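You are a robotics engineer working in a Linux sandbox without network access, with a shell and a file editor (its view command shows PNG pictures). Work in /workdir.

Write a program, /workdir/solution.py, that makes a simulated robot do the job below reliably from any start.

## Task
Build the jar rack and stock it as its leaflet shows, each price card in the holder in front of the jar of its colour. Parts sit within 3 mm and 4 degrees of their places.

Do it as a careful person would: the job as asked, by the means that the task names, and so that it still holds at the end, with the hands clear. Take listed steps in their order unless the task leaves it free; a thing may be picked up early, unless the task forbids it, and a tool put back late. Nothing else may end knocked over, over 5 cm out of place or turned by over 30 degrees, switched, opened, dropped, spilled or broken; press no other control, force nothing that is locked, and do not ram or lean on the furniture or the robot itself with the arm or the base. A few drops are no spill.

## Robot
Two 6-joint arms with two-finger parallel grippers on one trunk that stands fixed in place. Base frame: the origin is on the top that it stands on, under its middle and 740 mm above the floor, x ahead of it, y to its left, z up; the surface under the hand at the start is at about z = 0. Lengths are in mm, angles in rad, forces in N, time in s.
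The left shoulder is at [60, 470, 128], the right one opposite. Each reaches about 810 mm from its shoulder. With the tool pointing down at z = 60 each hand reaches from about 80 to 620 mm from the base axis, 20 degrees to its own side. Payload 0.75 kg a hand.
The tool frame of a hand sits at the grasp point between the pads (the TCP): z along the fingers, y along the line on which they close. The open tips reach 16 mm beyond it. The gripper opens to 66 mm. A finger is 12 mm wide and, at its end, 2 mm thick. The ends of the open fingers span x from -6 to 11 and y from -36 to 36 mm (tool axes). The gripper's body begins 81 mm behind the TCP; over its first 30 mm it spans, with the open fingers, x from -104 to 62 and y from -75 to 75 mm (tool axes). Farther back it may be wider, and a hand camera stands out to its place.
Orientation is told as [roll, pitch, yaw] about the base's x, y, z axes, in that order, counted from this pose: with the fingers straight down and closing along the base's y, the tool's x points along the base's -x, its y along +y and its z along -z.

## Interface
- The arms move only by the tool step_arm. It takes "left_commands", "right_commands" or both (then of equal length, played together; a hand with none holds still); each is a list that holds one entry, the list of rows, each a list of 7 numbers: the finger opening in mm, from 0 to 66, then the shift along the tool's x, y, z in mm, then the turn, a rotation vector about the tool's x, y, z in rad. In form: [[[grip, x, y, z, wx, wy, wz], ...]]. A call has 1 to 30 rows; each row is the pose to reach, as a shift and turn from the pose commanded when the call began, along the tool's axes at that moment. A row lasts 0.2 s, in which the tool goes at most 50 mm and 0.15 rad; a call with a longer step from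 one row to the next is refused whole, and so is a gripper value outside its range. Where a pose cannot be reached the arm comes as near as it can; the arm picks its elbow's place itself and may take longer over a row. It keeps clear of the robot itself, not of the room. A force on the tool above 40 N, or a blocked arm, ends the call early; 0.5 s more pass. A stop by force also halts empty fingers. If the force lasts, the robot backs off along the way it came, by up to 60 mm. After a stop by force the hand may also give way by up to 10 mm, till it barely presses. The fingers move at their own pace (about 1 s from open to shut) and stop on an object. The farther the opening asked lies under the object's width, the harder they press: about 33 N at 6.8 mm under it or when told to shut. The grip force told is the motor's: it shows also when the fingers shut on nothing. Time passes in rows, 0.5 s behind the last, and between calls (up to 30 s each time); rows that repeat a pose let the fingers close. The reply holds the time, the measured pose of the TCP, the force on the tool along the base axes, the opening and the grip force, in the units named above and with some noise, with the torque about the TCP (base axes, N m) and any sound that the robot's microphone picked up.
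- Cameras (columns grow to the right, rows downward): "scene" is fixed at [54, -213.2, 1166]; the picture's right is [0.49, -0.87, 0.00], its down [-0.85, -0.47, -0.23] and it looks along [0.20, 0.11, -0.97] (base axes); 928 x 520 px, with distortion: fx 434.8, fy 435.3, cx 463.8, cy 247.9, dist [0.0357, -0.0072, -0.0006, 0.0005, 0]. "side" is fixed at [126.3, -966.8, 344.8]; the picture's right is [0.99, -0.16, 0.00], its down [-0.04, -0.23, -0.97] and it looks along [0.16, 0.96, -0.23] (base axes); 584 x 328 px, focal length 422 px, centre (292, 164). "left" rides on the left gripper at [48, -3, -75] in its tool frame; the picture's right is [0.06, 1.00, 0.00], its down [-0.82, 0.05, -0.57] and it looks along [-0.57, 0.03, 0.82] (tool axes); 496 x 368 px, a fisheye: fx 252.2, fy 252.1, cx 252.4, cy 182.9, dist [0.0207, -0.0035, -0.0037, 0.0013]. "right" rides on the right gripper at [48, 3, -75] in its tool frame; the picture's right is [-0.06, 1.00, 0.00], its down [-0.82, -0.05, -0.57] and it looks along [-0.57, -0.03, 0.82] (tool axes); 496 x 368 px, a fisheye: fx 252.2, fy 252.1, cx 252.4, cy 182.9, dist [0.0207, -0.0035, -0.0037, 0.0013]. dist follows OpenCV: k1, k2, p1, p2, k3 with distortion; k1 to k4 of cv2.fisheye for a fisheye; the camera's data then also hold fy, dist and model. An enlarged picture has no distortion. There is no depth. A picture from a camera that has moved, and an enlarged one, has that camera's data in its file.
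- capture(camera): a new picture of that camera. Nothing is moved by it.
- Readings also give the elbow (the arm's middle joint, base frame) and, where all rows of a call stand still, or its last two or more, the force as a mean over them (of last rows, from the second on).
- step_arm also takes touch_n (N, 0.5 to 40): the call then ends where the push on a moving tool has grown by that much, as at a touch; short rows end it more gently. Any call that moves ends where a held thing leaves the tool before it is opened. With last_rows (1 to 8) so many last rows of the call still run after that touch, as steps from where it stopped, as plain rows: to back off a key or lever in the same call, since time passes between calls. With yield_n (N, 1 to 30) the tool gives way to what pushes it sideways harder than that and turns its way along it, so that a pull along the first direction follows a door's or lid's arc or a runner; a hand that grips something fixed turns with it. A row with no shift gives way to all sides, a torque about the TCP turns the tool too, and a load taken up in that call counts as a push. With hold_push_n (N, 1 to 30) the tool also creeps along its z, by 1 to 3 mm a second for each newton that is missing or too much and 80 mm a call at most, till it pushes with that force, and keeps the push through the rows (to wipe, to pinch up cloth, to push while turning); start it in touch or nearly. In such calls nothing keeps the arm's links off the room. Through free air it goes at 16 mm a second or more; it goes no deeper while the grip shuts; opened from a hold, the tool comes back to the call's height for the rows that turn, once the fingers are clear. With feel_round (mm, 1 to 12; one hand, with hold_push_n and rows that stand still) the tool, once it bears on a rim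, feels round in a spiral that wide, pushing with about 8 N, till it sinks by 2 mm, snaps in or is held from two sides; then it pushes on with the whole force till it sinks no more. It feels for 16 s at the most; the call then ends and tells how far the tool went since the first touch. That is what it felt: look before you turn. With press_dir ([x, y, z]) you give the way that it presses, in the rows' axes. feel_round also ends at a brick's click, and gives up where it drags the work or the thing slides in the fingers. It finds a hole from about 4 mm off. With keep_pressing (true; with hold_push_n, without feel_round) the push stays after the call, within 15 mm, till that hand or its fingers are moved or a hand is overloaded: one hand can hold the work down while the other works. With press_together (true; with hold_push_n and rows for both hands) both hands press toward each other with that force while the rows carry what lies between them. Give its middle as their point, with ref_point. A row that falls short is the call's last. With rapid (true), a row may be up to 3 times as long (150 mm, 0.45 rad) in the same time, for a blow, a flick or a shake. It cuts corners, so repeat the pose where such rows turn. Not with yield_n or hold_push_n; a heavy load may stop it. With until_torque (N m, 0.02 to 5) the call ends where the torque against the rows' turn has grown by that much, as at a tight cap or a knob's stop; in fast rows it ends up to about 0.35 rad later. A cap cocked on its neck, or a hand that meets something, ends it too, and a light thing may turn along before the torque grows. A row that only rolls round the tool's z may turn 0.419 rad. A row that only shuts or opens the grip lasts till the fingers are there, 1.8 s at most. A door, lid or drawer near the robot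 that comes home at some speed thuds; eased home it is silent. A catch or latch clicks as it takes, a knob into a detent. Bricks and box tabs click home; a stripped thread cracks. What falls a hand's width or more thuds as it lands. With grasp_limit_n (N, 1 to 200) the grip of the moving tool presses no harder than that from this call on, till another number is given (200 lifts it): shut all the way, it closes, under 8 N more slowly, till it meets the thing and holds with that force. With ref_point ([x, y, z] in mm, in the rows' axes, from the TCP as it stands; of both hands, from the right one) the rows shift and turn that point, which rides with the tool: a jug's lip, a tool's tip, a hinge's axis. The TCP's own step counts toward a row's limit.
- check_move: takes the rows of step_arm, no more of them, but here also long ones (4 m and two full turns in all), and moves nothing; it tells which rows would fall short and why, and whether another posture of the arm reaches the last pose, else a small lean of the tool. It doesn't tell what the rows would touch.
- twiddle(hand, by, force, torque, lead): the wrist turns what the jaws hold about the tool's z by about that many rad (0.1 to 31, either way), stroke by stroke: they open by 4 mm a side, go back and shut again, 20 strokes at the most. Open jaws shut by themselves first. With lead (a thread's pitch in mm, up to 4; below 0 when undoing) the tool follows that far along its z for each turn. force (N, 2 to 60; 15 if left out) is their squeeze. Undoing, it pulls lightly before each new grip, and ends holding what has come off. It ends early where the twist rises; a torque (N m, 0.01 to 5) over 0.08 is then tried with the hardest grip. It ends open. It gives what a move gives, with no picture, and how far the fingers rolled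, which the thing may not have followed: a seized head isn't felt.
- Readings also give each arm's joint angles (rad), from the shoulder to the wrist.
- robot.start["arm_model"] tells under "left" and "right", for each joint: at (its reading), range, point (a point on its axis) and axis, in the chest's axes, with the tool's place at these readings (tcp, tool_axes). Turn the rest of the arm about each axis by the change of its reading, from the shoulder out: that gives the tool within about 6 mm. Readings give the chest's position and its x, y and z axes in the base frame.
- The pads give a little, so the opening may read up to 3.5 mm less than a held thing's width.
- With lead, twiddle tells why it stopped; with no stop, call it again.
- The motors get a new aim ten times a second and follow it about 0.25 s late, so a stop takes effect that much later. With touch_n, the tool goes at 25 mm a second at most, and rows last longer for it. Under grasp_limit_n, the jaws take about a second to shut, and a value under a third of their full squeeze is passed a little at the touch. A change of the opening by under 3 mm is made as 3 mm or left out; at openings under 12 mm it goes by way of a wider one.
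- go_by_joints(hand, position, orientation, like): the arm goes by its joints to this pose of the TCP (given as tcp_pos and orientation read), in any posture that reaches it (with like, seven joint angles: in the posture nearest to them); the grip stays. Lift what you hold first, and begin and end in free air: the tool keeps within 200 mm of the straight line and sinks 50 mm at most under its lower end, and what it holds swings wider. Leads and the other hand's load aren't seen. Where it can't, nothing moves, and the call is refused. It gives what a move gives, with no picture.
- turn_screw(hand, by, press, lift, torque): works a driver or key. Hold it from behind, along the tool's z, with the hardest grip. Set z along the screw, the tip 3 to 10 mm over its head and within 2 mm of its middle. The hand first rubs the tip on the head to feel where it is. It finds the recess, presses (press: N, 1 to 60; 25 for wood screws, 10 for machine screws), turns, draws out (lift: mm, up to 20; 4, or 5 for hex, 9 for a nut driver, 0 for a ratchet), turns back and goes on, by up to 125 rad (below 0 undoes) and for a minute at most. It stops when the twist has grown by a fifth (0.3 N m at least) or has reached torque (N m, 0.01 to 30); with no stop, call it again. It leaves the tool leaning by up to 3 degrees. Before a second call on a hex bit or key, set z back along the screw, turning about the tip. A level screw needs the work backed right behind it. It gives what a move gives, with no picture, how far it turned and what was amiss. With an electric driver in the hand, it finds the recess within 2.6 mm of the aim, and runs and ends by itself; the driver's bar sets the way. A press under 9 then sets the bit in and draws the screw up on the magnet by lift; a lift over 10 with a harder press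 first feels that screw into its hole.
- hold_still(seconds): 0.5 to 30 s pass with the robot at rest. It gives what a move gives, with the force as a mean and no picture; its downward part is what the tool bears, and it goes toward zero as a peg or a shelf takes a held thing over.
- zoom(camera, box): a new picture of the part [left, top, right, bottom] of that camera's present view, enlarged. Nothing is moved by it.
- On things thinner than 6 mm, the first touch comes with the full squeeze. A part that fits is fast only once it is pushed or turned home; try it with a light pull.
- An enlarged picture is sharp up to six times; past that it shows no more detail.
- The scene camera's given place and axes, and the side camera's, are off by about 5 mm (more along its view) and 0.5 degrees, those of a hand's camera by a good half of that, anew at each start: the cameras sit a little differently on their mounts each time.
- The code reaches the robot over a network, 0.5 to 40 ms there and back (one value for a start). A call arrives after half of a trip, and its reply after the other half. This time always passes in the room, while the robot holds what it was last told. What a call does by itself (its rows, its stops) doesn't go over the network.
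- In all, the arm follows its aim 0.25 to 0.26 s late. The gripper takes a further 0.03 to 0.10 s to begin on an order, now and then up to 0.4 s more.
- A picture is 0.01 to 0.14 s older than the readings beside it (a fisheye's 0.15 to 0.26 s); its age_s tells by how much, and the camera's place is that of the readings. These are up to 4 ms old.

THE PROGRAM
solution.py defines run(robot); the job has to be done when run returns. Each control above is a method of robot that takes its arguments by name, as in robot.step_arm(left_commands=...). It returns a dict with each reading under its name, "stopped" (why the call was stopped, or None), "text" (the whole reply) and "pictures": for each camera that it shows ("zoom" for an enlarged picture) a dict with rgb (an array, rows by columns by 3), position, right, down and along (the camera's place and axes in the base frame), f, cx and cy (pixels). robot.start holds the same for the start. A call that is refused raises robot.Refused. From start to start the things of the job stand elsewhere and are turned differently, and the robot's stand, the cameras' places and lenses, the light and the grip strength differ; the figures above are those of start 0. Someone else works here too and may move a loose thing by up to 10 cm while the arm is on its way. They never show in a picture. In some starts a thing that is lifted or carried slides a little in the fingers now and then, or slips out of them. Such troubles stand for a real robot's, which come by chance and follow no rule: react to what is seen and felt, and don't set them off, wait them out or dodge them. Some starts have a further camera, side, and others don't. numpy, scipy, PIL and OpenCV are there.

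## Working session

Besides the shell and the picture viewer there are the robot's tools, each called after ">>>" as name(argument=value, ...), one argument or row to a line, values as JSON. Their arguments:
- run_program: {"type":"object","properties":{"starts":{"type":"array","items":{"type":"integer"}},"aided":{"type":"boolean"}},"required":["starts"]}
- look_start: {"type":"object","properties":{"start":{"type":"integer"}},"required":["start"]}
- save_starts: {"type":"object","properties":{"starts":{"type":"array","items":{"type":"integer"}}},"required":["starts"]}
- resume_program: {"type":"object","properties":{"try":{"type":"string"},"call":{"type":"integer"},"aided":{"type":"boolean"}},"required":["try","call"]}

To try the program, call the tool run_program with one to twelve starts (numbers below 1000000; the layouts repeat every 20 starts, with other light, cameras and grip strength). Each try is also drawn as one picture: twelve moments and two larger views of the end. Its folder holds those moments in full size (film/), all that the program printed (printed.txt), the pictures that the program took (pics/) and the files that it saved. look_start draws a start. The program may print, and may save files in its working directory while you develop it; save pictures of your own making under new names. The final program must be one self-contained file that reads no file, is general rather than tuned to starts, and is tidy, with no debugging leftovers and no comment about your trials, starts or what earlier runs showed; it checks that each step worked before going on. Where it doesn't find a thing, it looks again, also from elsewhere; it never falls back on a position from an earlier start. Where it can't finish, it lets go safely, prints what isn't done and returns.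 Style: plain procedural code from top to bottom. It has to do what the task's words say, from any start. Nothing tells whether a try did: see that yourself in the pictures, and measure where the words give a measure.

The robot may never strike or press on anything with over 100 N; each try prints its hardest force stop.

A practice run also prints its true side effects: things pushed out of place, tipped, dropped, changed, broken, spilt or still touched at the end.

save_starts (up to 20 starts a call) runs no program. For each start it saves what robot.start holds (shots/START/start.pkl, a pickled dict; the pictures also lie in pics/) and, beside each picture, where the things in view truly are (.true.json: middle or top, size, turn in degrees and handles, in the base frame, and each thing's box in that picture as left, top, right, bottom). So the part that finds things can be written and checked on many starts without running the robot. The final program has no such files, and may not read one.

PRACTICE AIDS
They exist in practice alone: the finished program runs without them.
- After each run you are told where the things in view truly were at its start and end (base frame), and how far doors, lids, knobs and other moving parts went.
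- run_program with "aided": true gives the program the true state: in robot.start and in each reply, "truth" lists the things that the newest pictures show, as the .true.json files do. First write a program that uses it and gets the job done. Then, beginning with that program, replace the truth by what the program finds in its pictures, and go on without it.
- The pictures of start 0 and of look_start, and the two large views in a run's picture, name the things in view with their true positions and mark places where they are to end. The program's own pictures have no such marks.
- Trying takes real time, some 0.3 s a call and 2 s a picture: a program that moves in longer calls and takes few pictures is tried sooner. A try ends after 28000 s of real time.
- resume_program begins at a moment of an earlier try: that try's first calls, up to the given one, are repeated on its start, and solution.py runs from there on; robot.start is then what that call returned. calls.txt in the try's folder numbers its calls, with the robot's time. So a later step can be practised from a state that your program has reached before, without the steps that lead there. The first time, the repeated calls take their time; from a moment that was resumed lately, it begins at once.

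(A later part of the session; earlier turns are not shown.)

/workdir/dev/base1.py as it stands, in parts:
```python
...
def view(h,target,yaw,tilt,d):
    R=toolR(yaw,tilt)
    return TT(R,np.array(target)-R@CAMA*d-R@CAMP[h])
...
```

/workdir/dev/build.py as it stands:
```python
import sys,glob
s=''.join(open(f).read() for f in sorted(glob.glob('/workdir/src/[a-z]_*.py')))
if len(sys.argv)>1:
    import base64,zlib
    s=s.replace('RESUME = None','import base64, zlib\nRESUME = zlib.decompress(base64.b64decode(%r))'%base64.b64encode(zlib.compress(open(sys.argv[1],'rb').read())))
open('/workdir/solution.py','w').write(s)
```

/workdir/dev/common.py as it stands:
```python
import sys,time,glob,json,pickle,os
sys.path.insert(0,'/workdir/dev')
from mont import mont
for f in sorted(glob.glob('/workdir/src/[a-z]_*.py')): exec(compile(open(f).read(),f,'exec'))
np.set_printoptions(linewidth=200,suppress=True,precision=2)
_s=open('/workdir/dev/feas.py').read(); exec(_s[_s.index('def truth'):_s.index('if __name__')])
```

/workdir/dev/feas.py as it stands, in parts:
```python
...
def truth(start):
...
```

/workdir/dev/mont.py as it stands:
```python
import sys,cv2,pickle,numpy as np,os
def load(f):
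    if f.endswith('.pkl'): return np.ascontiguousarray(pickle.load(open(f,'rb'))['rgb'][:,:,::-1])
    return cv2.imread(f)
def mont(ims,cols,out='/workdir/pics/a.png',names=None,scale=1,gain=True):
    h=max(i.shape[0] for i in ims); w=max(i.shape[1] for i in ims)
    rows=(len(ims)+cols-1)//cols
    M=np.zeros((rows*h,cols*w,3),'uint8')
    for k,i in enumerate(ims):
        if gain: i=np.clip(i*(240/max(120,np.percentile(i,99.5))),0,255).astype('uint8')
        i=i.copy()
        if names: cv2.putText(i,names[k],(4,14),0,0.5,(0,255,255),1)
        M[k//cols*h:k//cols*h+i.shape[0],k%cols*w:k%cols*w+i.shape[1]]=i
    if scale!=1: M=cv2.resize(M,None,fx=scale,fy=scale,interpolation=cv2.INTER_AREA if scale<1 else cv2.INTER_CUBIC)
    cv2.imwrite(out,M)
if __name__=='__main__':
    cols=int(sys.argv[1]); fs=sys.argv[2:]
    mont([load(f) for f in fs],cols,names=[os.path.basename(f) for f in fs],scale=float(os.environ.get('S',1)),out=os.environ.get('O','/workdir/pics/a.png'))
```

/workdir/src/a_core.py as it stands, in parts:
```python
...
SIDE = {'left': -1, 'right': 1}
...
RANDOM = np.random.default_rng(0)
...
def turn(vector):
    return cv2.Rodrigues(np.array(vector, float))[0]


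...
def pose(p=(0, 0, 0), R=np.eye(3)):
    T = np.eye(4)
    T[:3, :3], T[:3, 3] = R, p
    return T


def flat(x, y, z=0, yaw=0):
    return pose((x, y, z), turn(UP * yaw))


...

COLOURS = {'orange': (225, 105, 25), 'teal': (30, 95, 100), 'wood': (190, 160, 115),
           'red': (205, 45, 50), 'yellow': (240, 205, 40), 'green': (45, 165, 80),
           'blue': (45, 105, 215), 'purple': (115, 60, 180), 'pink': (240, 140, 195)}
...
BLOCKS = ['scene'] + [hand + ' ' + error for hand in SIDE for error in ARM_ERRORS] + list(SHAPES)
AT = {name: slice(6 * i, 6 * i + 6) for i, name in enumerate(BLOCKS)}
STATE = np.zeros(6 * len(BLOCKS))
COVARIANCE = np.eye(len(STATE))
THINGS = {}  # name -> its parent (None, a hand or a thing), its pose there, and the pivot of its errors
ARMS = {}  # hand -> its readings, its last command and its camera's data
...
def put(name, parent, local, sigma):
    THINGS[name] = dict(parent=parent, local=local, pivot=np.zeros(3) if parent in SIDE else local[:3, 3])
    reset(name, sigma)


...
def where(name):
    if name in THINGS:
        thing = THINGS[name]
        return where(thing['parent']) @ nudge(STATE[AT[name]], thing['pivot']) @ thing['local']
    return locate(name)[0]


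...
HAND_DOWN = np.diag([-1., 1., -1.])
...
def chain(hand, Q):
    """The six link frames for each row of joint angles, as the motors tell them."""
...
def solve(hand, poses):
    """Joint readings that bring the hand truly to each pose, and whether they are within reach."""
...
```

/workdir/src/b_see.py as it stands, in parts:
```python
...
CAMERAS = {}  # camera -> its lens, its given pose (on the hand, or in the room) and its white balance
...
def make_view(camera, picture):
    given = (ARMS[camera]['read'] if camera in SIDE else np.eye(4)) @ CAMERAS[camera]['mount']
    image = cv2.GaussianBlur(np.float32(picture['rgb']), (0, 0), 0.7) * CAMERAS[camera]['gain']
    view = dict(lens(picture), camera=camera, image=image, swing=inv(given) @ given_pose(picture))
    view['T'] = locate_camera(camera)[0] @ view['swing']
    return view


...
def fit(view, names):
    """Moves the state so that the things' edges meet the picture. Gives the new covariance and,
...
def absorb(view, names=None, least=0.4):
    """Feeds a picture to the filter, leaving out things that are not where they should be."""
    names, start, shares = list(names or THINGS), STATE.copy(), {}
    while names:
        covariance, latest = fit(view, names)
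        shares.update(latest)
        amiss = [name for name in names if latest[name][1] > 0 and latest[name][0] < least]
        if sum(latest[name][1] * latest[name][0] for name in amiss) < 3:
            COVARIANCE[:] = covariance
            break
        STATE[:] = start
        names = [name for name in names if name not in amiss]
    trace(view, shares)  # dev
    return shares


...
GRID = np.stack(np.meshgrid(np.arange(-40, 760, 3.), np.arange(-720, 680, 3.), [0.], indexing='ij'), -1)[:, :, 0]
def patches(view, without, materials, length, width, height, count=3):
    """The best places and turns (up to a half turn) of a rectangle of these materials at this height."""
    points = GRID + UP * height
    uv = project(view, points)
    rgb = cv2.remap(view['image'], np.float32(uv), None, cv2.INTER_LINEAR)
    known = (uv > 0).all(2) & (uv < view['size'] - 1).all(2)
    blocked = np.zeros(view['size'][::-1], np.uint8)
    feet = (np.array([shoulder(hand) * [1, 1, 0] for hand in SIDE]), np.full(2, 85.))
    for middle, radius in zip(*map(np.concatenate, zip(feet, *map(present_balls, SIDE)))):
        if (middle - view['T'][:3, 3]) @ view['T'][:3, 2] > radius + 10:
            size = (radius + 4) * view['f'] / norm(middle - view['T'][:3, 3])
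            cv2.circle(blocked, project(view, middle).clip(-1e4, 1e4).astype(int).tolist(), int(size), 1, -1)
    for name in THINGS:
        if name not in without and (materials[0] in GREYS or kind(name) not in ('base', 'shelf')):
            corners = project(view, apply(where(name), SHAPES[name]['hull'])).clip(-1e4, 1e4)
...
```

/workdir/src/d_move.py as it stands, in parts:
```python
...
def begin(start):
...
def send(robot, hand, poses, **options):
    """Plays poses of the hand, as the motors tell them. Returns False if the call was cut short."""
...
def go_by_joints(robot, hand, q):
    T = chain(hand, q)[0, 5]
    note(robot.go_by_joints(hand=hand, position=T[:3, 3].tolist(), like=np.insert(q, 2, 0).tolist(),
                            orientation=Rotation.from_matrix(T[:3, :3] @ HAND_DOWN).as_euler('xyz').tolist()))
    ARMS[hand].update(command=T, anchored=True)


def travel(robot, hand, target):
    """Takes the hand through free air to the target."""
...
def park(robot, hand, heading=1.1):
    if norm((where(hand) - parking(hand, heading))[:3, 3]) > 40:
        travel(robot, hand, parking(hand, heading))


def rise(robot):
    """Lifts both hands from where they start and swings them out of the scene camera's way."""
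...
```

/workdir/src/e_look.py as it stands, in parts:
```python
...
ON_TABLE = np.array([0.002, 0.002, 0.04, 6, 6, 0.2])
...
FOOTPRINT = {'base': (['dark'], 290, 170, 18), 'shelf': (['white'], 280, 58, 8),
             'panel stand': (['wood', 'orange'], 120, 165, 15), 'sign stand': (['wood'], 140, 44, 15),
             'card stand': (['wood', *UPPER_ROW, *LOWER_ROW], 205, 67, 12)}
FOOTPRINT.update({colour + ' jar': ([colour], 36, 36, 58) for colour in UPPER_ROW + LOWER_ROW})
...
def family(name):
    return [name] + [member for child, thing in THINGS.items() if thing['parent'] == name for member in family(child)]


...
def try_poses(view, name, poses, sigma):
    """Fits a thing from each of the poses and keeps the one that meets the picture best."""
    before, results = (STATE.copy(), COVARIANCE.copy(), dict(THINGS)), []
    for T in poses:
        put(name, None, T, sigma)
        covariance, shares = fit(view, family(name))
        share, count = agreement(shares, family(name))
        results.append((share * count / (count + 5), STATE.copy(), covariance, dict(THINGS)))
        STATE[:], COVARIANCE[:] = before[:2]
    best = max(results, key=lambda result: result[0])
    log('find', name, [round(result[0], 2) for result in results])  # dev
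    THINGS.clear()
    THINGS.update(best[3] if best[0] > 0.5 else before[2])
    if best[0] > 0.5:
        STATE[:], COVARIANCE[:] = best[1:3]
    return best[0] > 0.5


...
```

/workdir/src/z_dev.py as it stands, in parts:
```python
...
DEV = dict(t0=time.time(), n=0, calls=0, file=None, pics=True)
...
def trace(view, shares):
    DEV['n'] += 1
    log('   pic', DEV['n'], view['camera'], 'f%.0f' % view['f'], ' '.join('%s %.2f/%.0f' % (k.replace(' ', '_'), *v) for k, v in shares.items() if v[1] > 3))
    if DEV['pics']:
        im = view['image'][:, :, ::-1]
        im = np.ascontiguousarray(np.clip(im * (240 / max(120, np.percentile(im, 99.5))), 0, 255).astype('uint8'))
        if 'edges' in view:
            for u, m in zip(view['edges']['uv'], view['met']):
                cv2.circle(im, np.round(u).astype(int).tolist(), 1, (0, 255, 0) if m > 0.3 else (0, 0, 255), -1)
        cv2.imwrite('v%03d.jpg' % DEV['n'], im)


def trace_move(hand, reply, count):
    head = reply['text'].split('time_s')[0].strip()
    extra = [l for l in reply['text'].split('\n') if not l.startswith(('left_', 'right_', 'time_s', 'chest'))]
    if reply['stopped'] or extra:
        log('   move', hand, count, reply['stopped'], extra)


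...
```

```bash
cd /workdir/runs/008_start6; ls pics | grep png | tr '\n' ' ' | cut -c1-500; cat pics/005*.json; S=0.6 python3 ../../dev/mont.py 3 $(ls pics/*.png | sed -n '5p;7p;9p;12p;17p;18p')
```

```text
000_left.png 000_right.png 000_scene.png 000_side.png 006_scene.png 007_zoom.png 008_zoom.png 009_zoom.png 010_zoom.png 011_zoom.png 012_zoom.png 013_zoom.png 014_zoom.png 015_zoom.png 016_zoom.png 017_zoom.png 018_zoom.png 019_zoom.png 020_zoom.png 021_zoom.png 022_zoom.png 023_zoom.png 027_scene.png 028_zoom.png 029_zoom.png 030_zoom.png 031_zoom.png 032_zoom.png 033_zoom.png 034_zoom.png 038_scene.png 039_zoom.png 040_zoom.png 041_zoom.png 042_zoom.png 043_zoom.png 044_zoom.png 045_zoom.png 0cat: 'pics/005*.json': No such file or directory
```

View /workdir/pics/a.png

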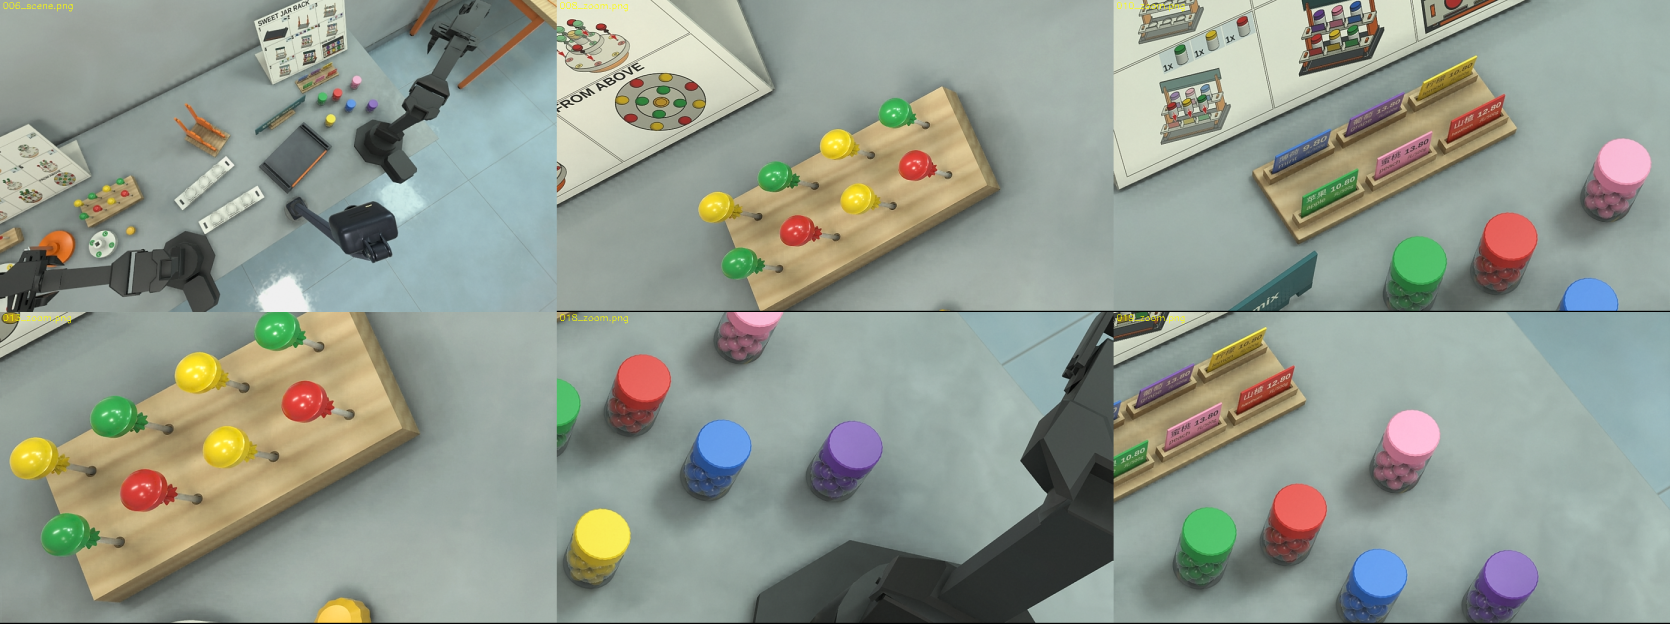

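```bash
cd /workdir; df -h . | tail -1; cat runs/008_start6/pics/010_zoom.json; cat > dev/rp.py <<'E'
from common import *
def log(*a): print(*a)
def trace(*a): pass
def load_pic(run,i):
    f=glob.glob(f'/workdir/runs/{run}/pics/%03d_*.png'%i)[0]; p=json.load(open(f[:-3]+'json')) if os.path.exists(f[:-3]+'json') else {}
    return p,cv2.imread(f)[:,:,::-1]
def load_state(f):
    a=pickle.load(open('/workdir/runs/'+f,'rb')); STATE[:],COVARIANCE[:]=a[:2]
    for d,s in zip((THINGS,ARMS,CAMERAS),a[2:5]): d.clear(); d.update(s)
    return a
def overlay(view,z=1,crop=False):
    im=view['image'][:,:,::-1]; im=np.ascontiguousarray(np.clip(im*(240/max(120,np.percentile(im,99.5))),0,255).astype('uint8'))
    im=cv2.resize(im,None,fx=z,fy=z,interpolation=cv2.INTER_CUBIC)
    if 'edges' in view:
        U=(view['edges']['uv']+.5)*z-.5
        for u,m in zip(U,view['met']): cv2.circle(im,np.round(u).astype(int).tolist(),1,(0,255,0) if m>0.3 else (0,0,255),-1)
        if crop and len(U):
            a=(U.min(0)-25).clip(0).astype(int); b=(U.max(0)+25).astype(int); im=im[a[1]:b[1],a[0]:b[0]]
    return im
E
cat > dev/t1.py <<'E'
from rp import *
run='008_start6'; load_state(run+'/end.pkl'); tr=truth(6); ims=[]
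for i,n in((10,'card stand'),(18,'purple jar'),(9,'panel stand')):
    p,rgb=load_pic(run,i); print(p.keys()); p=dict(p.get('camera',p),rgb=rgb) if isinstance(p.get('camera'),dict) else dict(p,rgb=rgb)
    v=make_view('scene',p); put(n,None,tr[n],ON_TABLE); print(fit(v,family(n))[1]); ims.append(overlay(v,1.5 if i!=18 else 3,True))
mont(ims,3,gain=False)
E
cd dev; python3 t1.py
```

```text
/dev/vda        252G  1.9G   80G   3% /
{"position": [-67.5, 130.3, 1196.1], "right": [-0.5145, -0.8575, 0.0], "down": [-0.8149, 0.4889, -0.3114], "along": [0.267, -0.1602, -0.9503], "f": 2827.7, "cx": 66.0, "cy": 957.4, "age_s": 0.037}dict_keys(['position', 'right', 'down', 'along', 'f', 'cx', 'cy', 'age_s'])
{'card stand': (np.float64(0.46154177101100197), np.float64(243.4))}
dict_keys(['position', 'right', 'down', 'along', 'f', 'cx', 'cy', 'age_s'])
{'purple jar': (np.float64(0.5712557301238956), np.float64(23.8))}
dict_keys(['position', 'right', 'down', 'along', 'f', 'cx', 'cy', 'age_s'])
{'panel stand': (np.float64(0.5418024668434674), np.float64(186.0)), 'panel 1': (np.float64(0.8996713103054951), np.float64(57.0)), 'panel 2': (np.float64(0.9050611317818655), np.float64(60.60000000000001))}
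```

View /workdir/pics/a.png

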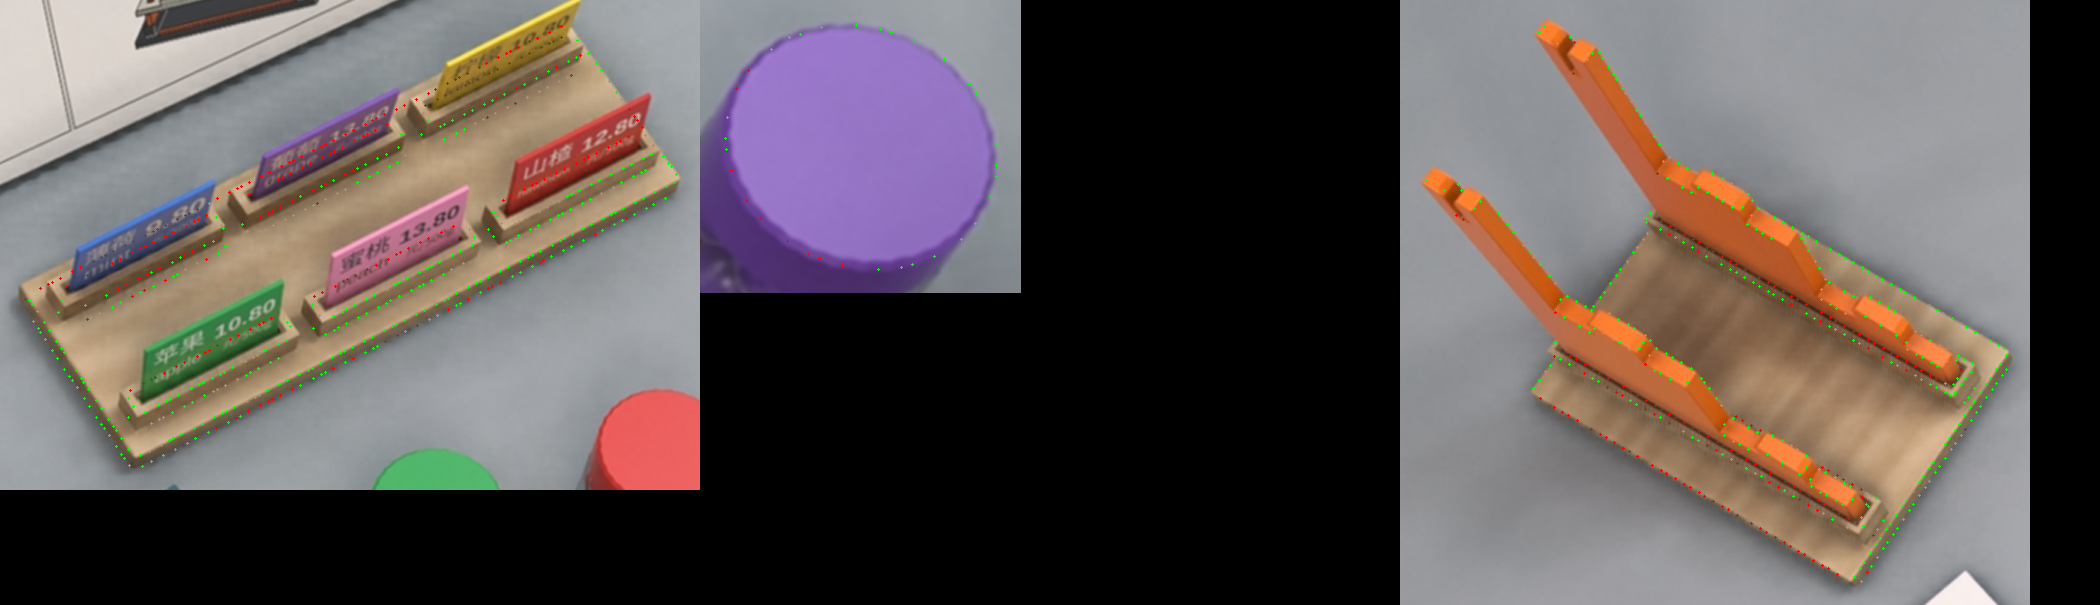

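```bash
cd /workdir/src; cat > /workdir/dev/ed.py <<'E'
import glob
def rep(a,b,n=1):
    fs=[f for f in glob.glob('/workdir/src/*.py') if a in open(f).read()]
    assert len(fs)==1,(len(fs),a[:80])
    s=open(fs[0]).read(); assert n==0 or s.count(a)==n,(s.count(a),a[:80])
    open(fs[0],'w').write(s.replace(a,b))
def fun(name,new):
    """replace a top-level function"""
    import re
    for f in glob.glob('/workdir/src/[a-y]_*.py'):
        s=open(f).read(); m=re.search(r'^def %s\(.*?(?=^\S|\Z)'%name,s.replace('\n\n\n','\n\n\n'),re.S|re.M) if ('\ndef %s('%name) in s else None
        if m:
            i=s.index('\ndef %s('%name)+1; j=s.find('\n\n\n',i); j=len(s)-1 if j<0 else j
            open(f,'w').write(s[:i]+new.strip('\n')+s[j:] if new else s[:i-2]+s[j+1:]); return
    raise KeyError(name)
E
PYTHONPATH=/workdir/dev python3 - <<'E'
from ed import *
rep("'wood': (190, 160, 115)","'wood': (186, 160, 124)")
rep("    known = (uv > 0).all(2) & (uv < view['size'] - 1).all(2)\n","    known = (uv > 0).all(2) & (uv < view['size'] - 1).all(2) & ((GRID[..., 0] < 575) | (GRID[..., 1] > -70))\n    known &= GRID[..., 1] < (410 if materials[0] in COLOURS else 680)\n")
rep("results.append((share * count / (count + 5),","results.append((share * count / (count + 3),")
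rep("best[0] > 0.5","best[0] > 0.38",3)
rep("[round(result[0], 2) for result in results]","*[float(result[0]) for result in results]")
rep("l.startswith(('left_', 'right_', 'time_s', 'chest'))","l.startswith(('left_', 'right_', 'time_s', 'chest')) and 'joints allow' not in l")
rep("    names, start, shares = list(names or THINGS), STATE.copy(), {}\n","    names, start, shares = list(names or THINGS), STATE.copy(), {}\n    dump(names)  # dev\n")
rep("def trace_move(","""def dump(names):
    pickle.dump((STATE, COVARIANCE, THINGS, ARMS, CAMERAS, names, DEV['calls']), open('s%03d.pkl' % (DEV['n'] + 1), 'wb'))


def trace_move(""")
rep("""k.replace(' ', '_'), *v) for k, v in shares.items() if v[1] > 3""","""k.replace('stand', 'st').replace(' ', ''), *v) for k, v in shares.items() if v[1] > 3""")
E
cd ..; sed -i 's/^def trace(\*a): pass/def trace(*a): pass\ndef dump(*a): pass/' dev/rp.py; python3 dev/build.py
```

```text
(no output)
```

>>> run_program(
  starts=[6,2],
)

```text
start 6: the program ran to its end; ended at 182 s after 108 calls; force stops 0; side effects: none; picture: runs/009_start6/film.png
truly, at the start (base frame, mm): jar rack base middle [194.0, -120.0, 15.0], turned -75.0 degrees; stepped side panel middle [460.0, 202.0, 104.0], turned -62.0 degrees; stepped side panel middle [493.0, 140.0, 104.0], turned -62.0 degrees; jar shelf middle [299.0, 272.0, 9.0], turned -78.0 degrees; jar shelf middle [140.0, 228.0, 9.0], turned -89.0 degrees; rack sign middle [388.0, -160.0, 36.0], turned -84.0 degrees; red sweet jar middle [340.0, -433.0, 30.0], turned -84.0 degrees; red price card middle [451.0, -485.0, 25.0], turned -92.0 degrees; yellow sweet jar middle [250.0, -334.0, 30.0], turned 162.0 degrees; yellow price card middle [494.0, -486.0,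 25.0], turned -92.0 degrees; green sweet jar middle [359.0, -363.0, 30.0], turned -84.0 degrees; green price card middle [455.0, -349.0, 25.0], turned -92.0 degrees; purple sweet jar middle [212.0, -536.0, 30.0], turned -92.0 degrees; purple price card middle [496.0, -419.0, 25.0], turned -92.0 degrees; pink sweet jar middle [348.0, -545.0, 30.0], turned -101.0 degrees; pink price card middle [453.0, -417.0, 25.0], turned -92.0 degrees
truly, at the end (base frame, mm): jar rack base middle [194.0, -120.0, 15.0], turned -75.0 degrees; stepped side panel middle [460.0, 202.0, 104.0], turned -62.0 degrees; stepped side panel middle [163.0, -2.0, 108.0], turned -75.0 degrees; jar shelf middle [299.0, 272.0, 9.0], turned -78.0 degrees; jar shelf middle [140.0, 228.0, 9.0], turned -89.0 degrees; rack sign middle [388.0, -160.0, 36.0], turned -84.0 degrees; red sweet jar middle [340.0, -433.0, 30.0], turned -84.0 degrees; red price card middle [451.0, -485.0, 25.0], turned -92.0 degrees; yellow sweet jar middle [250.0, -334.0, 30.0], turned 162.0 degrees; yellow price card middle [494.0, -486.0, 25.0], turned -92.0 degrees; green sweet jar middle [359.0, -363.0, 30.0], turned -84.0 degrees; green price card middle [455.0, -349.0, 25.0], turned -92.0 degrees; purple sweet jar middle [212.0, -536.0, 30.0], turned -92.0 degrees; purple price card middle [496.0, -419.0, 25.0], turned -92.0 degrees; pink sweet jar middle [348.0, -545.0, 30.0], turned -101.0 degrees; pink price card middle [453.0, -417.0, 25.0], turned -92.0 degrees
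Traceback (most recent call last):
  File "solution.py", line 1529, in run
    real_run(Counted(robot))
    ~~~~~~~~^^^^^^^^^^^^^^^^
  File "solution.py", line 1459, in run
    deliver(robot, name, local)
    ~~~~~~~^^^^^^^^^^^^^^^^^^^^
  File "solution.py", line 1441, in deliver
    raise Setback('the %s does not sit in its place' % name)
<run_path>.Setback: the panel 2 does not sit in its place

start 2: the program ran to its end; ended at 255 s after 184 calls; force stops 0; side effects: jr side is still touched; picture: runs/009_start2/film.png
truly, at the start (base frame, mm): jar rack base middle [245.0, -20.0, 15.0], turned 157.0 degrees; stepped side panel middle [526.0, 247.0, 104.0], turned -97.0 degrees; stepped side panel middle [517.0, 178.0, 104.0], turned -97.0 degrees; jar shelf middle [326.0, 360.0, 9.0], turned 83.0 degrees; jar shelf middle [581.0, 339.0, 9.0], turned -3.0 degrees; rack sign middle [472.0, -17.0, 36.0], turned -80.0 degrees; red sweet jar middle [320.0, -335.0, 30.0], turned -95.0 degrees; red price card middle [419.0, -382.0, 25.0], turned -100.0 degrees; yellow sweet jar middle [198.0, -248.0, 30.0], turned -125.0 degrees; yellow price card middle [461.0, -389.0, 25.0], turned -100.0 degrees; green sweet jar middle [307.0, -202.0, 30.0], turned -110.0 degrees; green price card middle [442.0, -248.0, 25.0], turned -100.0 degrees; purple sweet jar middle [235.0, -433.0, 30.0], turned -71.0 degrees; purple price card middle [473.0, -322.0, 25.0], turned -100.0 degrees; pink sweet jar middle [312.0, -416.0, 30.0], turned -145.0 degrees; pink price card middle [430.0, -315.0, 25.0], turned -100.0 degrees
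truly, at the end (base frame, mm): jar rack base middle [245.0, -20.0, 15.0], turned 157.0 degrees; stepped side panel middle [525.0, 248.0, 104.0], turned -98.0 degrees; stepped side panel middle [357.0, -69.0, 156.0], turned 157.0 degrees; jar shelf middle [326.0, 360.0, 9.0], turned 83.0 degrees; jar shelf middle [581.0, 339.0, 9.0], turned -3.0 degrees; rack sign middle [472.0, -17.0, 36.0], turned -80.0 degrees; red sweet jar middle [320.0, -335.0, 30.0], turned -95.0 degrees; red price card middle [419.0, -382.0, 25.0], turned -100.0 degrees; yellow sweet jar middle [198.0, -248.0, 30.0], turned -125.0 degrees; yellow price card middle [461.0, -389.0, 25.0], turned -100.0 degrees; green sweet jar middle [307.0, -202.0, 30.0], turned -110.0 degrees; green price card middle [442.0, -248.0, 25.0], turned -100.0 degrees; purple sweet jar middle [235.0, -433.0, 30.0], turned -71.0 degrees; purple price card middle [473.0, -322.0, 25.0], turned -100.0 degrees; pink sweet jar middle [312.0, -416.0, 30.0], turned -145.0 degrees; pink price card middle [430.0, -315.0, 25.0], turned -100.0 degrees
Traceback (most recent call last):
  File "solution.py", line 1529, in run
    real_run(Counted(robot))
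    ~~~~~~~~^^^^^^^^^^^^^^^^
  File "solution.py", line 1459, in run
    deliver(robot, name, local)
    ~~~~~~~^^^^^^^^^^^^^^^^^^^^
  File "solution.py", line 1430, in deliver
    set_down(robot, hand, name, 'base', inv(where('base')) @ turned[0])
    ~~~~~~~~^^^^^^^^^^^^^^^^^^^^^^^^^^^^^^^^^^^^^^^^^^^^^^^^^^^^^^^^^^^
  File "solution.py", line 1412, in set_down
    raise Setback('the %s does not go into its place' % name)
<run_path>.Setback: the panel 2 does not go into its place
```

```bash
cd /workdir/runs; sed -n '/CHECKPOINT/,$p' 009_start6/log.txt | grep -v '^ *File\|~~\|^    [a-z]' | cut -c1-170; echo; sed -n '/CHECKPOINT/,$p' 009_start2/log.txt | grep -v 'pic' | cut -c1-150 | head -48
```

```text
  57  104 CHECKPOINT
  57  104 plan panel 2 1.89 left
  63  118    pic 17 left f284 panelst 0.76/59 panel1 0.92/51 panel2 0.89/115
  64  119    pic 18 scene f2814 panelst 0.59/180 panel1 0.81/49 panel2 0.77/52 sign 0.04/23
  64  119 inspect panel 2 [[0.9, 114.6], [0.0, 0.0], [0.8, 52.4]] [0.8 1.2 0.7]
  67  122    pic 19 left f240 panelst 0.79/50 panel1 0.91/41 panel2 0.88/107
  68  123    pic 20 scene f2820 panelst 0.61/184 panel1 0.79/47 panel2 0.85/52 sign 0.04/22
  68  123 inspect panel 2 [[0.9, 106.6], [0.0, 0.0], [0.8, 51.6]] [0.8 1.2 0.7]
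  73  126 at grip panel 2 [-0.1  0.1 -0. ] [-0.4  0.7 -0. ]
  80  140    pic 21 left f252 base 0.83/52 panelst 0.88/4 panel2 0.94/40 cardst 0.62/5 signst 0.74/27 sign 0.81/56 shelf1 0.72/60 shelf2 0.89/27
  81  141    pic 22 scene f2820 base 0.92/187 panel2 0.90/33 shelf2 0.91/56
  81  141 inspect panel 2 [[0.9, 39.6], [0.0, 0.0], [0.9, 33.4]] [0.4 0.6 0.7]
  84  145    pic 23 left f318 base 0.87/40 panel2 0.91/64 signst 0.51/7 sign 0.93/14 shelf1 0.65/71 shelf2 0.78/11
  85  147    pic 24 scene f2814 base 0.90/182 panel2 0.92/33 shelf2 0.92/56
  85  147 inspect panel 2 [[0.9, 63.6], [0.0, 0.0], [0.9, 33.0]] [0.3 0.3 0.4]
  90  152   down 19.6 [-0.2 -0.1] [-0.1 -0.2 -0.9]
  91  153   down 18.8 [ 0.6 -0. ] [-0.1 -1.   0.7]
  92  154   down 16.0 [0.3 0.1] [-0.  -1.4  0.5]
  93  155   down 9.7 [-0.3 -0.5] [-0.5 -1.2 -3.3]
  94  157   down 8.5 [-0.3 -0.6] [-0.6 -1.4 -2. ]
  95  158   down 6.5 [-0.2 -0.4] [-0.4 -1.2 -1.5]
  96  159   down 4.8 [-0.1 -0.9] [-0.6 -1.4 -0.7]
  97  160   down 2.3 [-0.3 -0.8] [-0.6 -1.  -0.7]
  98  162   down 1.3 [ 0.  -0.8] [-0.6 -1.1  0.8]
  99  163   down 0.6 [ 0.  -0.7] [-0.5 -1.1  2.5]
 100  164   down 0.5 [ 0.8 -0.5] [-0.4 -1.5  4.9]
 101  166   down 0.5 [ 1.2 -0.9] [-0.6 -1.9  7.4]
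 102  167 lowered panel 2 0.46
 107  172    pic 25 left f289 base 0.86/47 panelst 0.70/15 panel2 0.90/81 signst 0.68/16 sign 0.84/11 shelf1 0.54/51 shelf2 0.68/26
 108  173    pic 26 scene f2636 base 0.89/190 panel2 0.86/27 shelf1 0.94/43 shelf2 0.94/15
 108  173 inspect panel 2 [[0.9, 80.8], [0.0, 0.0], [0.9, 27.2]] [0.4 0.3 0.3]
 108  173 seated panel 2 0.89 108.00 [ 0.6 -0.2 -0.3] [-0.2 -0.1  2.8]
 108  173 Traceback (most recent call last):
<run_path>.Setback: the panel 2 does not sit in its place

 108  173 END

  59  108 CHECKPOINT
  59  108 plan panel 2 0.89 left
  65  118 inspect panel 2 [[0.9, 104.8], [0.0, 0.0], [0.8, 66.2]] [0.8 1.  0.8]
  69  121 inspect panel 2 [[0.9, 116.8], [0.0, 0.0], [0.8, 63.8]] [0.8 1.  0.8]
  71  124 at grip panel 2 [-0.   0.3 -0.2] [ 0.1 -0.7 -0.6]
  80  141 inspect panel 2 [[0.9, 65.6], [0.0, 0.0], [0.9, 10.6]] [0.5 0.4 0.6]
  84  146 inspect panel 2 [[0.9, 63.4], [0.0, 0.0], [0.8, 9.0]] [0.4 0.4 0.5]
  89  151   down 16.8 [-0.2  0.7] [-0.6 -0.8 -0.7]
  90  152   down 14.9 [-0.5  0.8] [-0.7 -1.3 -0.2]
  91  154   down 19.0 [0.2 0.7] [-1.6 -1.3  6.5]
  92  155   feel 24.1 [-0.6  1.4] [-2.4 -1.1 11.1]
  93  156   feel 30.9 [-2.4  2.5] [-2.7 -1.6 16.9]
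  94  156   feel 31.6 [-3.2  2.6] [-3.2 -2.3 16.6]
  95  157   feel 31.5 [-3.4  2.3] [-2.3 -3.2 15.5]
  96  158   feel 26.6 [-1.1  0.8] [-2.5 -2.8  9.5]
  98  160   feel 28.8 [-1.5  1.3] [-1.8 -1.9 10.7]
  99  161   feel 32.4 [-1.6  1.1] [-2.9 -2.4 13.3]
 100  162   feel 33.4 [-1.6  1.2] [-4.1 -3.1 13.3]
 101  163   feel 34.2 [-3.1 -1. ] [-2.9 -2.4 13.1]
 102  164   feel 34.3 [-3.3 -1. ] [-1.6 -2.2 12.2]
 103  165   feel 34.4 [-2.9 -0.6] [-0.7 -2.1 11.3]
 104  166   feel 34.4 [-2.8 -0.5] [ 0.5 -1.9 10.3]
 105  167   feel 33.7 [-0.9  0.7] [-0.3 -2.3  8.6]
 106  167   feel 30.8 [0.9 0.8] [-0.5 -1.9  4.7]
 108  169   down 28.4 [1.  2.2] [-0.9 -1.9  4.7]
 109  171   down 24.2 [1.3 1.8] [-0.9 -1.5  3. ]
 110  172   down 19.5 [2. 1.] [-0.7 -1.   0.8]
 111  173   down 16.5 [1.8 1. ] [ 0.  -1.   0.3]
 112  174   down 16.4 [1.8 1.4] [ 0.4 -1.2  2.6]
 113  175   down 15.5 [1.7 1.8] [ 0.7 -1.3  4.2]
 114  176   down 15.5 [1.5 1.8] [ 0.7 -1.3  6.7]
 115  177   feel 16.2 [1.1 1.8] [-0.3 -0.8  6.7]
 116  178   feel 20.5 [0.1 2.6] [-1.2 -1.1 10.4]
 117  179   feel 23.4 [-0.3  3.2] [-2.4 -1.1 12.3]
 118  180   feel 29.0 [-1.8  4.1] [-3.  -1.9 16.9]
 119  181   feel 29.6 [-2.1  4.6] [-4.3 -2.6 16.5]
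 120  182   feel 30.7 [-3.6  2.8] [-3.4 -2.  16.6]
 121  183   feel 31.7 [-5.3  3.6] [-3.4 -3.1 16.6]
 122  184   feel 29.3 [-4.6  2.8] [-2.9 -3.5 13.2]
 123  184   feel 26.5 [-3.3  2.4] [-2.8 -4.   9.3]
 125  186   feel 26.6 [-3.2  2.3] [-1.5 -2.2  8.4]
 126  187   feel 26.7 [-2.5  2.1] [-2.7 -2.9  7.5]
 127  188   feel 26.9 [-3.7  0.4] [-1.8 -2.8  6.7]
 128  189   feel 26.5 [-4.3 -0.8] [-1.4 -3.   5.6]
 129  190   feel 19.2 [-1.8 -3. ] [-2.2 -2.  -1.5]
 131  192   down 21.1 [-2.8 -2.1] [-0.8 -1.   3. ]
 132  193   down 21.4 [-3.  -2.1] [-1.1 -0.8  5.8]
 133  194   down 16.2 [-2.7 -0.9] [-1.8 -1.7  3.1]
```

```bash
cd /workdir/dev; python3 - <<'E'
from rp import *
for r,n in(('009_start2',23),('009_start6',23)):
    a=load_state(f'{r}/s%03d.pkl'%n); print(ARMS['left']['q'],where('left')[:3,3],where('left')[:3,2]); 
    for b in BLOCKS[:11]: print('   ',b,STATE[AT[b]]*([57.3]*3+[1]*3 if 'joints' not in b else 57.3),np.sqrt(np.diag(COVARIANCE))[AT[b]]*([57.3]*3+[1]*3 if 'joints' not in b else 57.3))
    tr=truth(int(r[9:]))
    print({k:(where(k)-tr[k])[:3,3].round(1).tolist() for k in('base','panel stand','sign','card stand','red jar','purple jar')})
E
S=1 python3 mont.py 3 ../runs/009_start6/v02[3-6].jpg ../runs/009_start6/v017.jpg ../runs/009_start6/v021.jpg
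```

```text
[ 0.97  0.86  0.67  0.41  1.31 -1.02] [355.1  -68.69 115.8 ] [-0.19 -0.45 -0.87]
    scene [ -0.67  -0.26   0.45 -12.1   16.06  -5.4 ] [0.05 0.06 0.17 2.43 1.74 0.54]
    left foot [-0.05  0.36  0.66  3.59 11.9  -0.3 ] [0.13 0.14 0.61 1.96 1.49 1.29]
    left joints [-0.55 -0.15 -0.27  1.72  2.04 -1.94] [0.61 0.16 0.19 0.09 0.16 0.39]
    left tool [ 0.04 -0.02  0.01 -0.05 -0.15 -0.1 ] [0.19 0.2  0.23 0.58 0.38 0.58]
    left play [-0.15 -0.07  0.   -0.13 -0.48  0.82] [0.18 0.2  0.18 0.67 0.67 0.64]
    left camera [ 0.3  -0.15  0.04 -0.45  2.73 -3.93] [0.2  0.22 0.3  0.72 0.48 1.01]
    right foot [-0.19 -0.49  0.42  5.35  4.08 -1.05] [0.15 0.16 0.61 1.91 1.6  1.67]
    right joints [ 0.68  0.14  0.13  0.58 -0.7   6.64] [0.61 0.19 0.25 0.1  0.2  0.53]
    right tool [ 0.08 -0.1   0.04  0.13  0.07  0.1 ] [0.21 0.21 0.23 0.59 0.59 0.59]
    right play [ 0.  0. -0. -0.  0. -0.] [0.23 0.23 0.23 0.8  0.8  0.8 ]
    right camera [ 0.25 -0.26  0.13  3.34  1.75  2.41] [0.22 0.22 0.45 0.81 0.85 1.57]
{'base': [2.7, 12.0, 0.2], 'panel stand': [0.7, 14.6, -0.3], 'sign': [3.6, 14.0, -1.3], 'card stand': [-6.4, 14.9, 0.4], 'red jar': [7.0, 10.9, 0.0], 'purple jar': [7.7, 10.5, 0.0]}
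[ 1.36  0.44  1.25 -0.36  1.49  1.7 ] [224.02  21.08 152.39] [ 0.37  0.09 -0.92]
    scene [-0.08 -0.02 -0.39 -0.81  7.47  0.44] [0.04 0.07 0.17 1.92 1.74 0.51]
    left foot [-0.1   0.15 -0.24 -4.98  3.13 -2.38] [0.12 0.13 0.61 2.16 1.45 1.21]
    left joints [ 0.3  -0.09 -0.33 -2.02 -0.67 -1.27] [0.61 0.14 0.2  0.09 0.18 0.4 ]
    left tool [-0.01  0.02  0.01  0.05  0.18 -0.21] [0.19 0.2  0.23 0.58 0.38 0.58]
    left play [ 0.03  0.02 -0.04  0.27 -0.22  0.3 ] [0.17 0.19 0.16 0.65 0.64 0.61]
    left camera [-0.06  0.01 -0.11  0.53  0.77 -4.01] [0.2  0.22 0.31 0.73 0.46 0.97]
    right foot [-0.24 -0.31 -0.05  3.39  5.7  -0.93] [0.1  0.12 0.61 1.72 1.44 1.54]
    right joints [-0.06  0.04 -0.02  0.28  1.06 -2.54] [0.62 0.13 0.2  0.09 0.19 0.53]
    right tool [ 0.08  0.03 -0.02 -0.02  0.03  0.2 ] [0.21 0.21 0.23 0.59 0.59 0.59]
    right play [ 0.38 -0.28  0.21  0.49  0.09  0.85] [0.17 0.17 0.13 0.61 0.61 0.53]
    right camera [ 0.29  0.18 -0.08 -0.61  0.77  4.98] [0.22 0.22 0.45 0.81 0.85 1.16]
{'base': [-0.7, 5.7, -0.2], 'panel stand': [0.6, 5.3, -0.3], 'sign': [1.1, 5.5, -0.3], 'card stand': [-1.9, 5.1, 0.2], 'red jar': [-0.6, 4.8, -0.0], 'purple jar': [-0.8, 5.5, -0.0]}<stdin>:4: RuntimeWarning: invalid value encountered in sqrt
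```

View /workdir/pics/a.png

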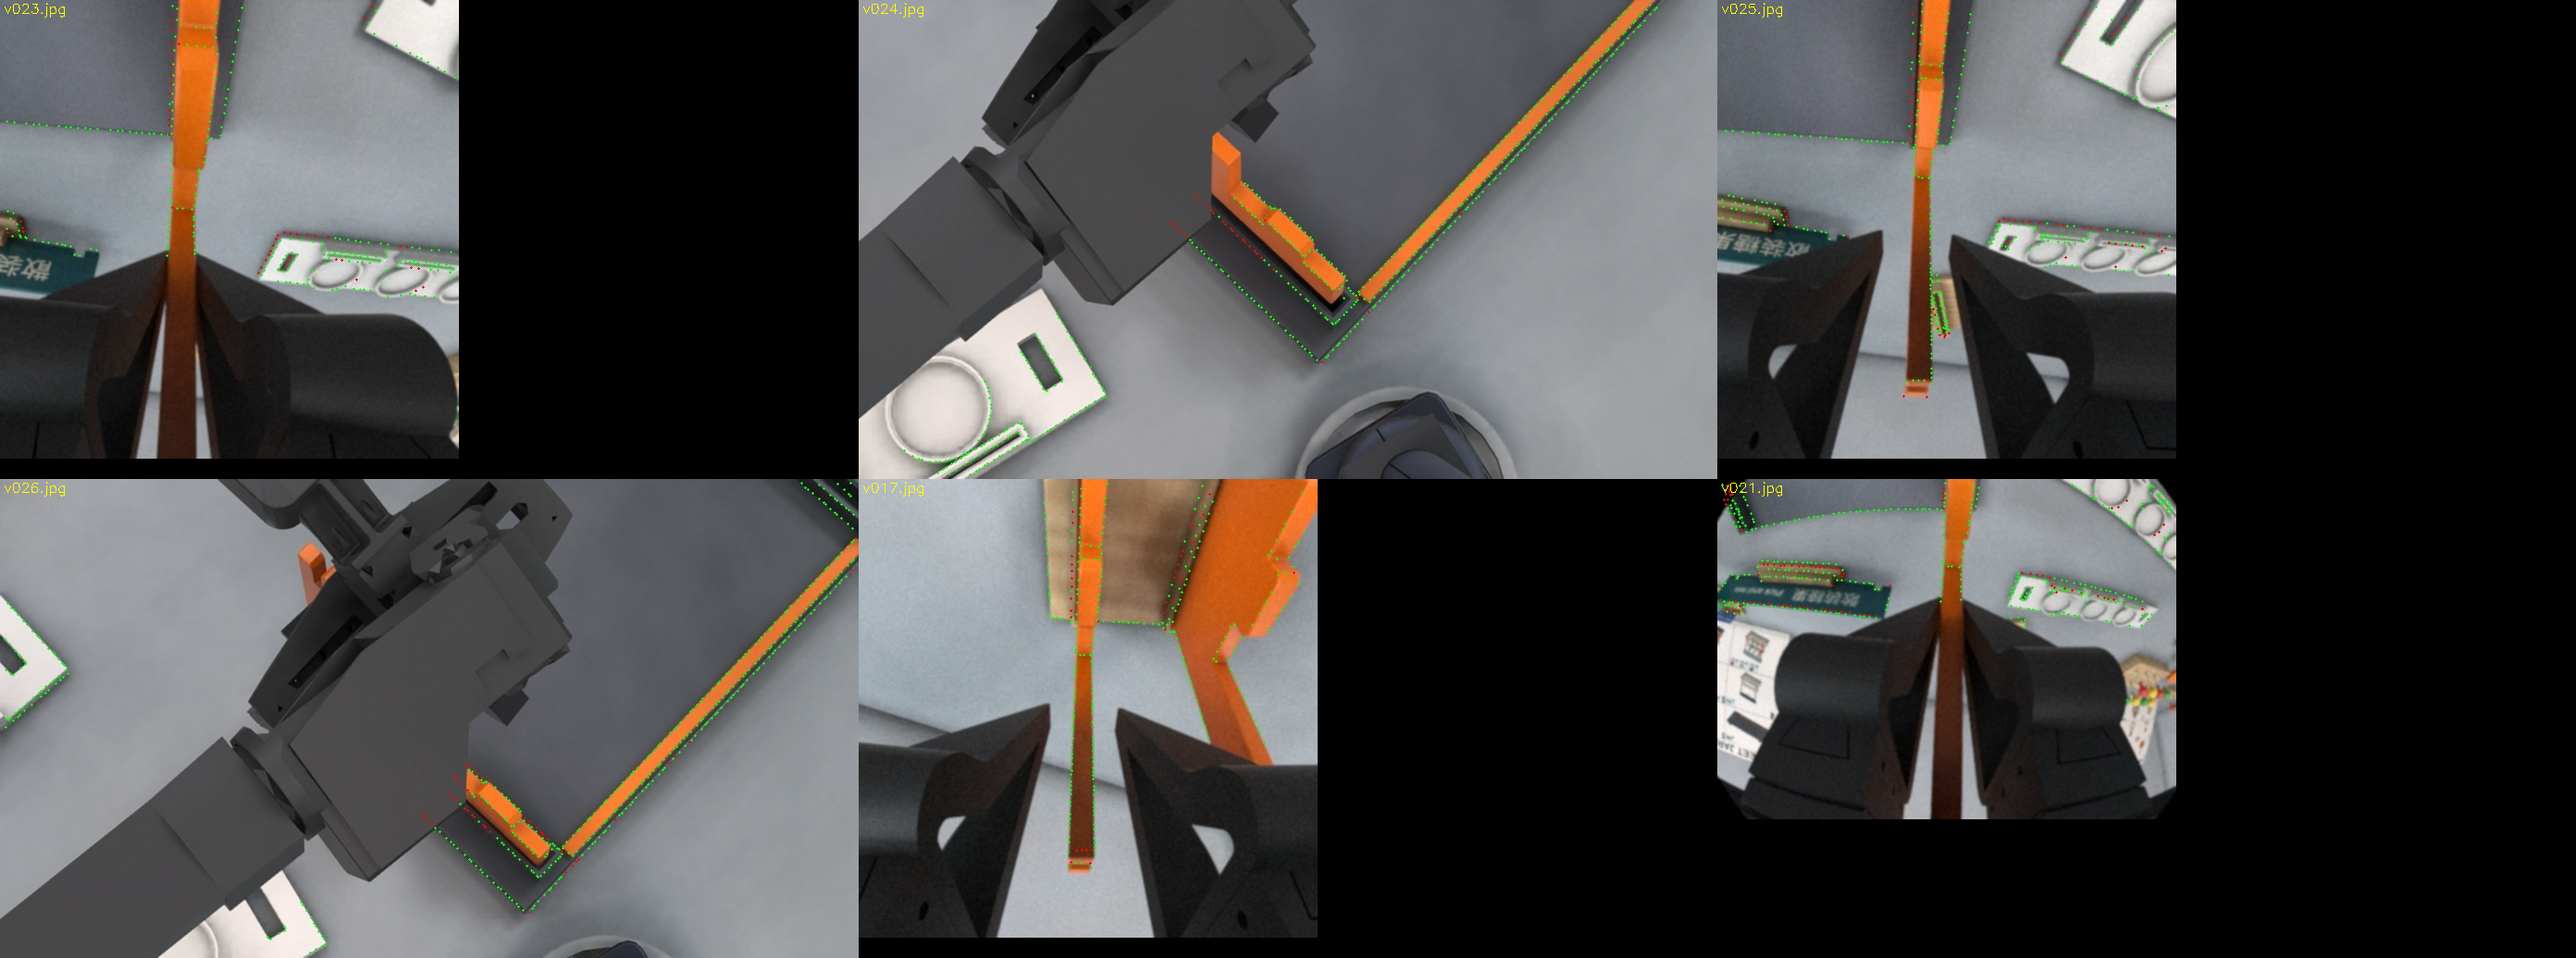

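```bash
cd /workdir; cat src/a_core.py src/b_see.py src/c_plan.py src/d_move.py > solution.py; cat >> solution.py <<'E'
import pickle
LOG=[]
def trace_move(hand,reply,count): LOG.append((hand,solve(hand,ARMS[hand]['command'])[0][0],solve(hand,ARMS[hand]['read'])[0][0],np.r_[reply[hand+'_wrist_torque'],reply[hand+'_contact_force']],reply['time_s'],TAG[0]))
TAG=[0]
def run(robot):
    begin(robot.start); rise(robot)
    for hand in SIDE:
        s=SIDE[hand]
        for k,(r,z,tilt) in enumerate(((250,260,0),(420,260,0),(540,260,0.2),(650,260,0.6))):
            T=flat(60,-470*s,0,s*0.75)@pose((r,0,z),turn((0,-tilt,0))@turn((0,0,0.5))@HAND_DOWN)
            TAG[0]=-1; travel(robot,hand,T); q=solve(hand,T)[0][0]; go_by_joints(robot,hand,q); TAG[0]=k
            d=np.zeros(6); v=RANDOM.choice([-1,1],6)
            for i in range(36):
                v=np.where((RANDOM.random(6)<0.12)|(d*v>0.04),-v,v); d=d+v*RANDOM.uniform(0.003,0.012,6)*[.5,1,1,1,1,1]
                send(robot,hand,chain(hand,q+d)[:,5])
        TAG[0]=-1; park(robot,hand)
    pickle.dump(LOG,open('log.pkl','wb'))
E
```

```text
(no output)
```

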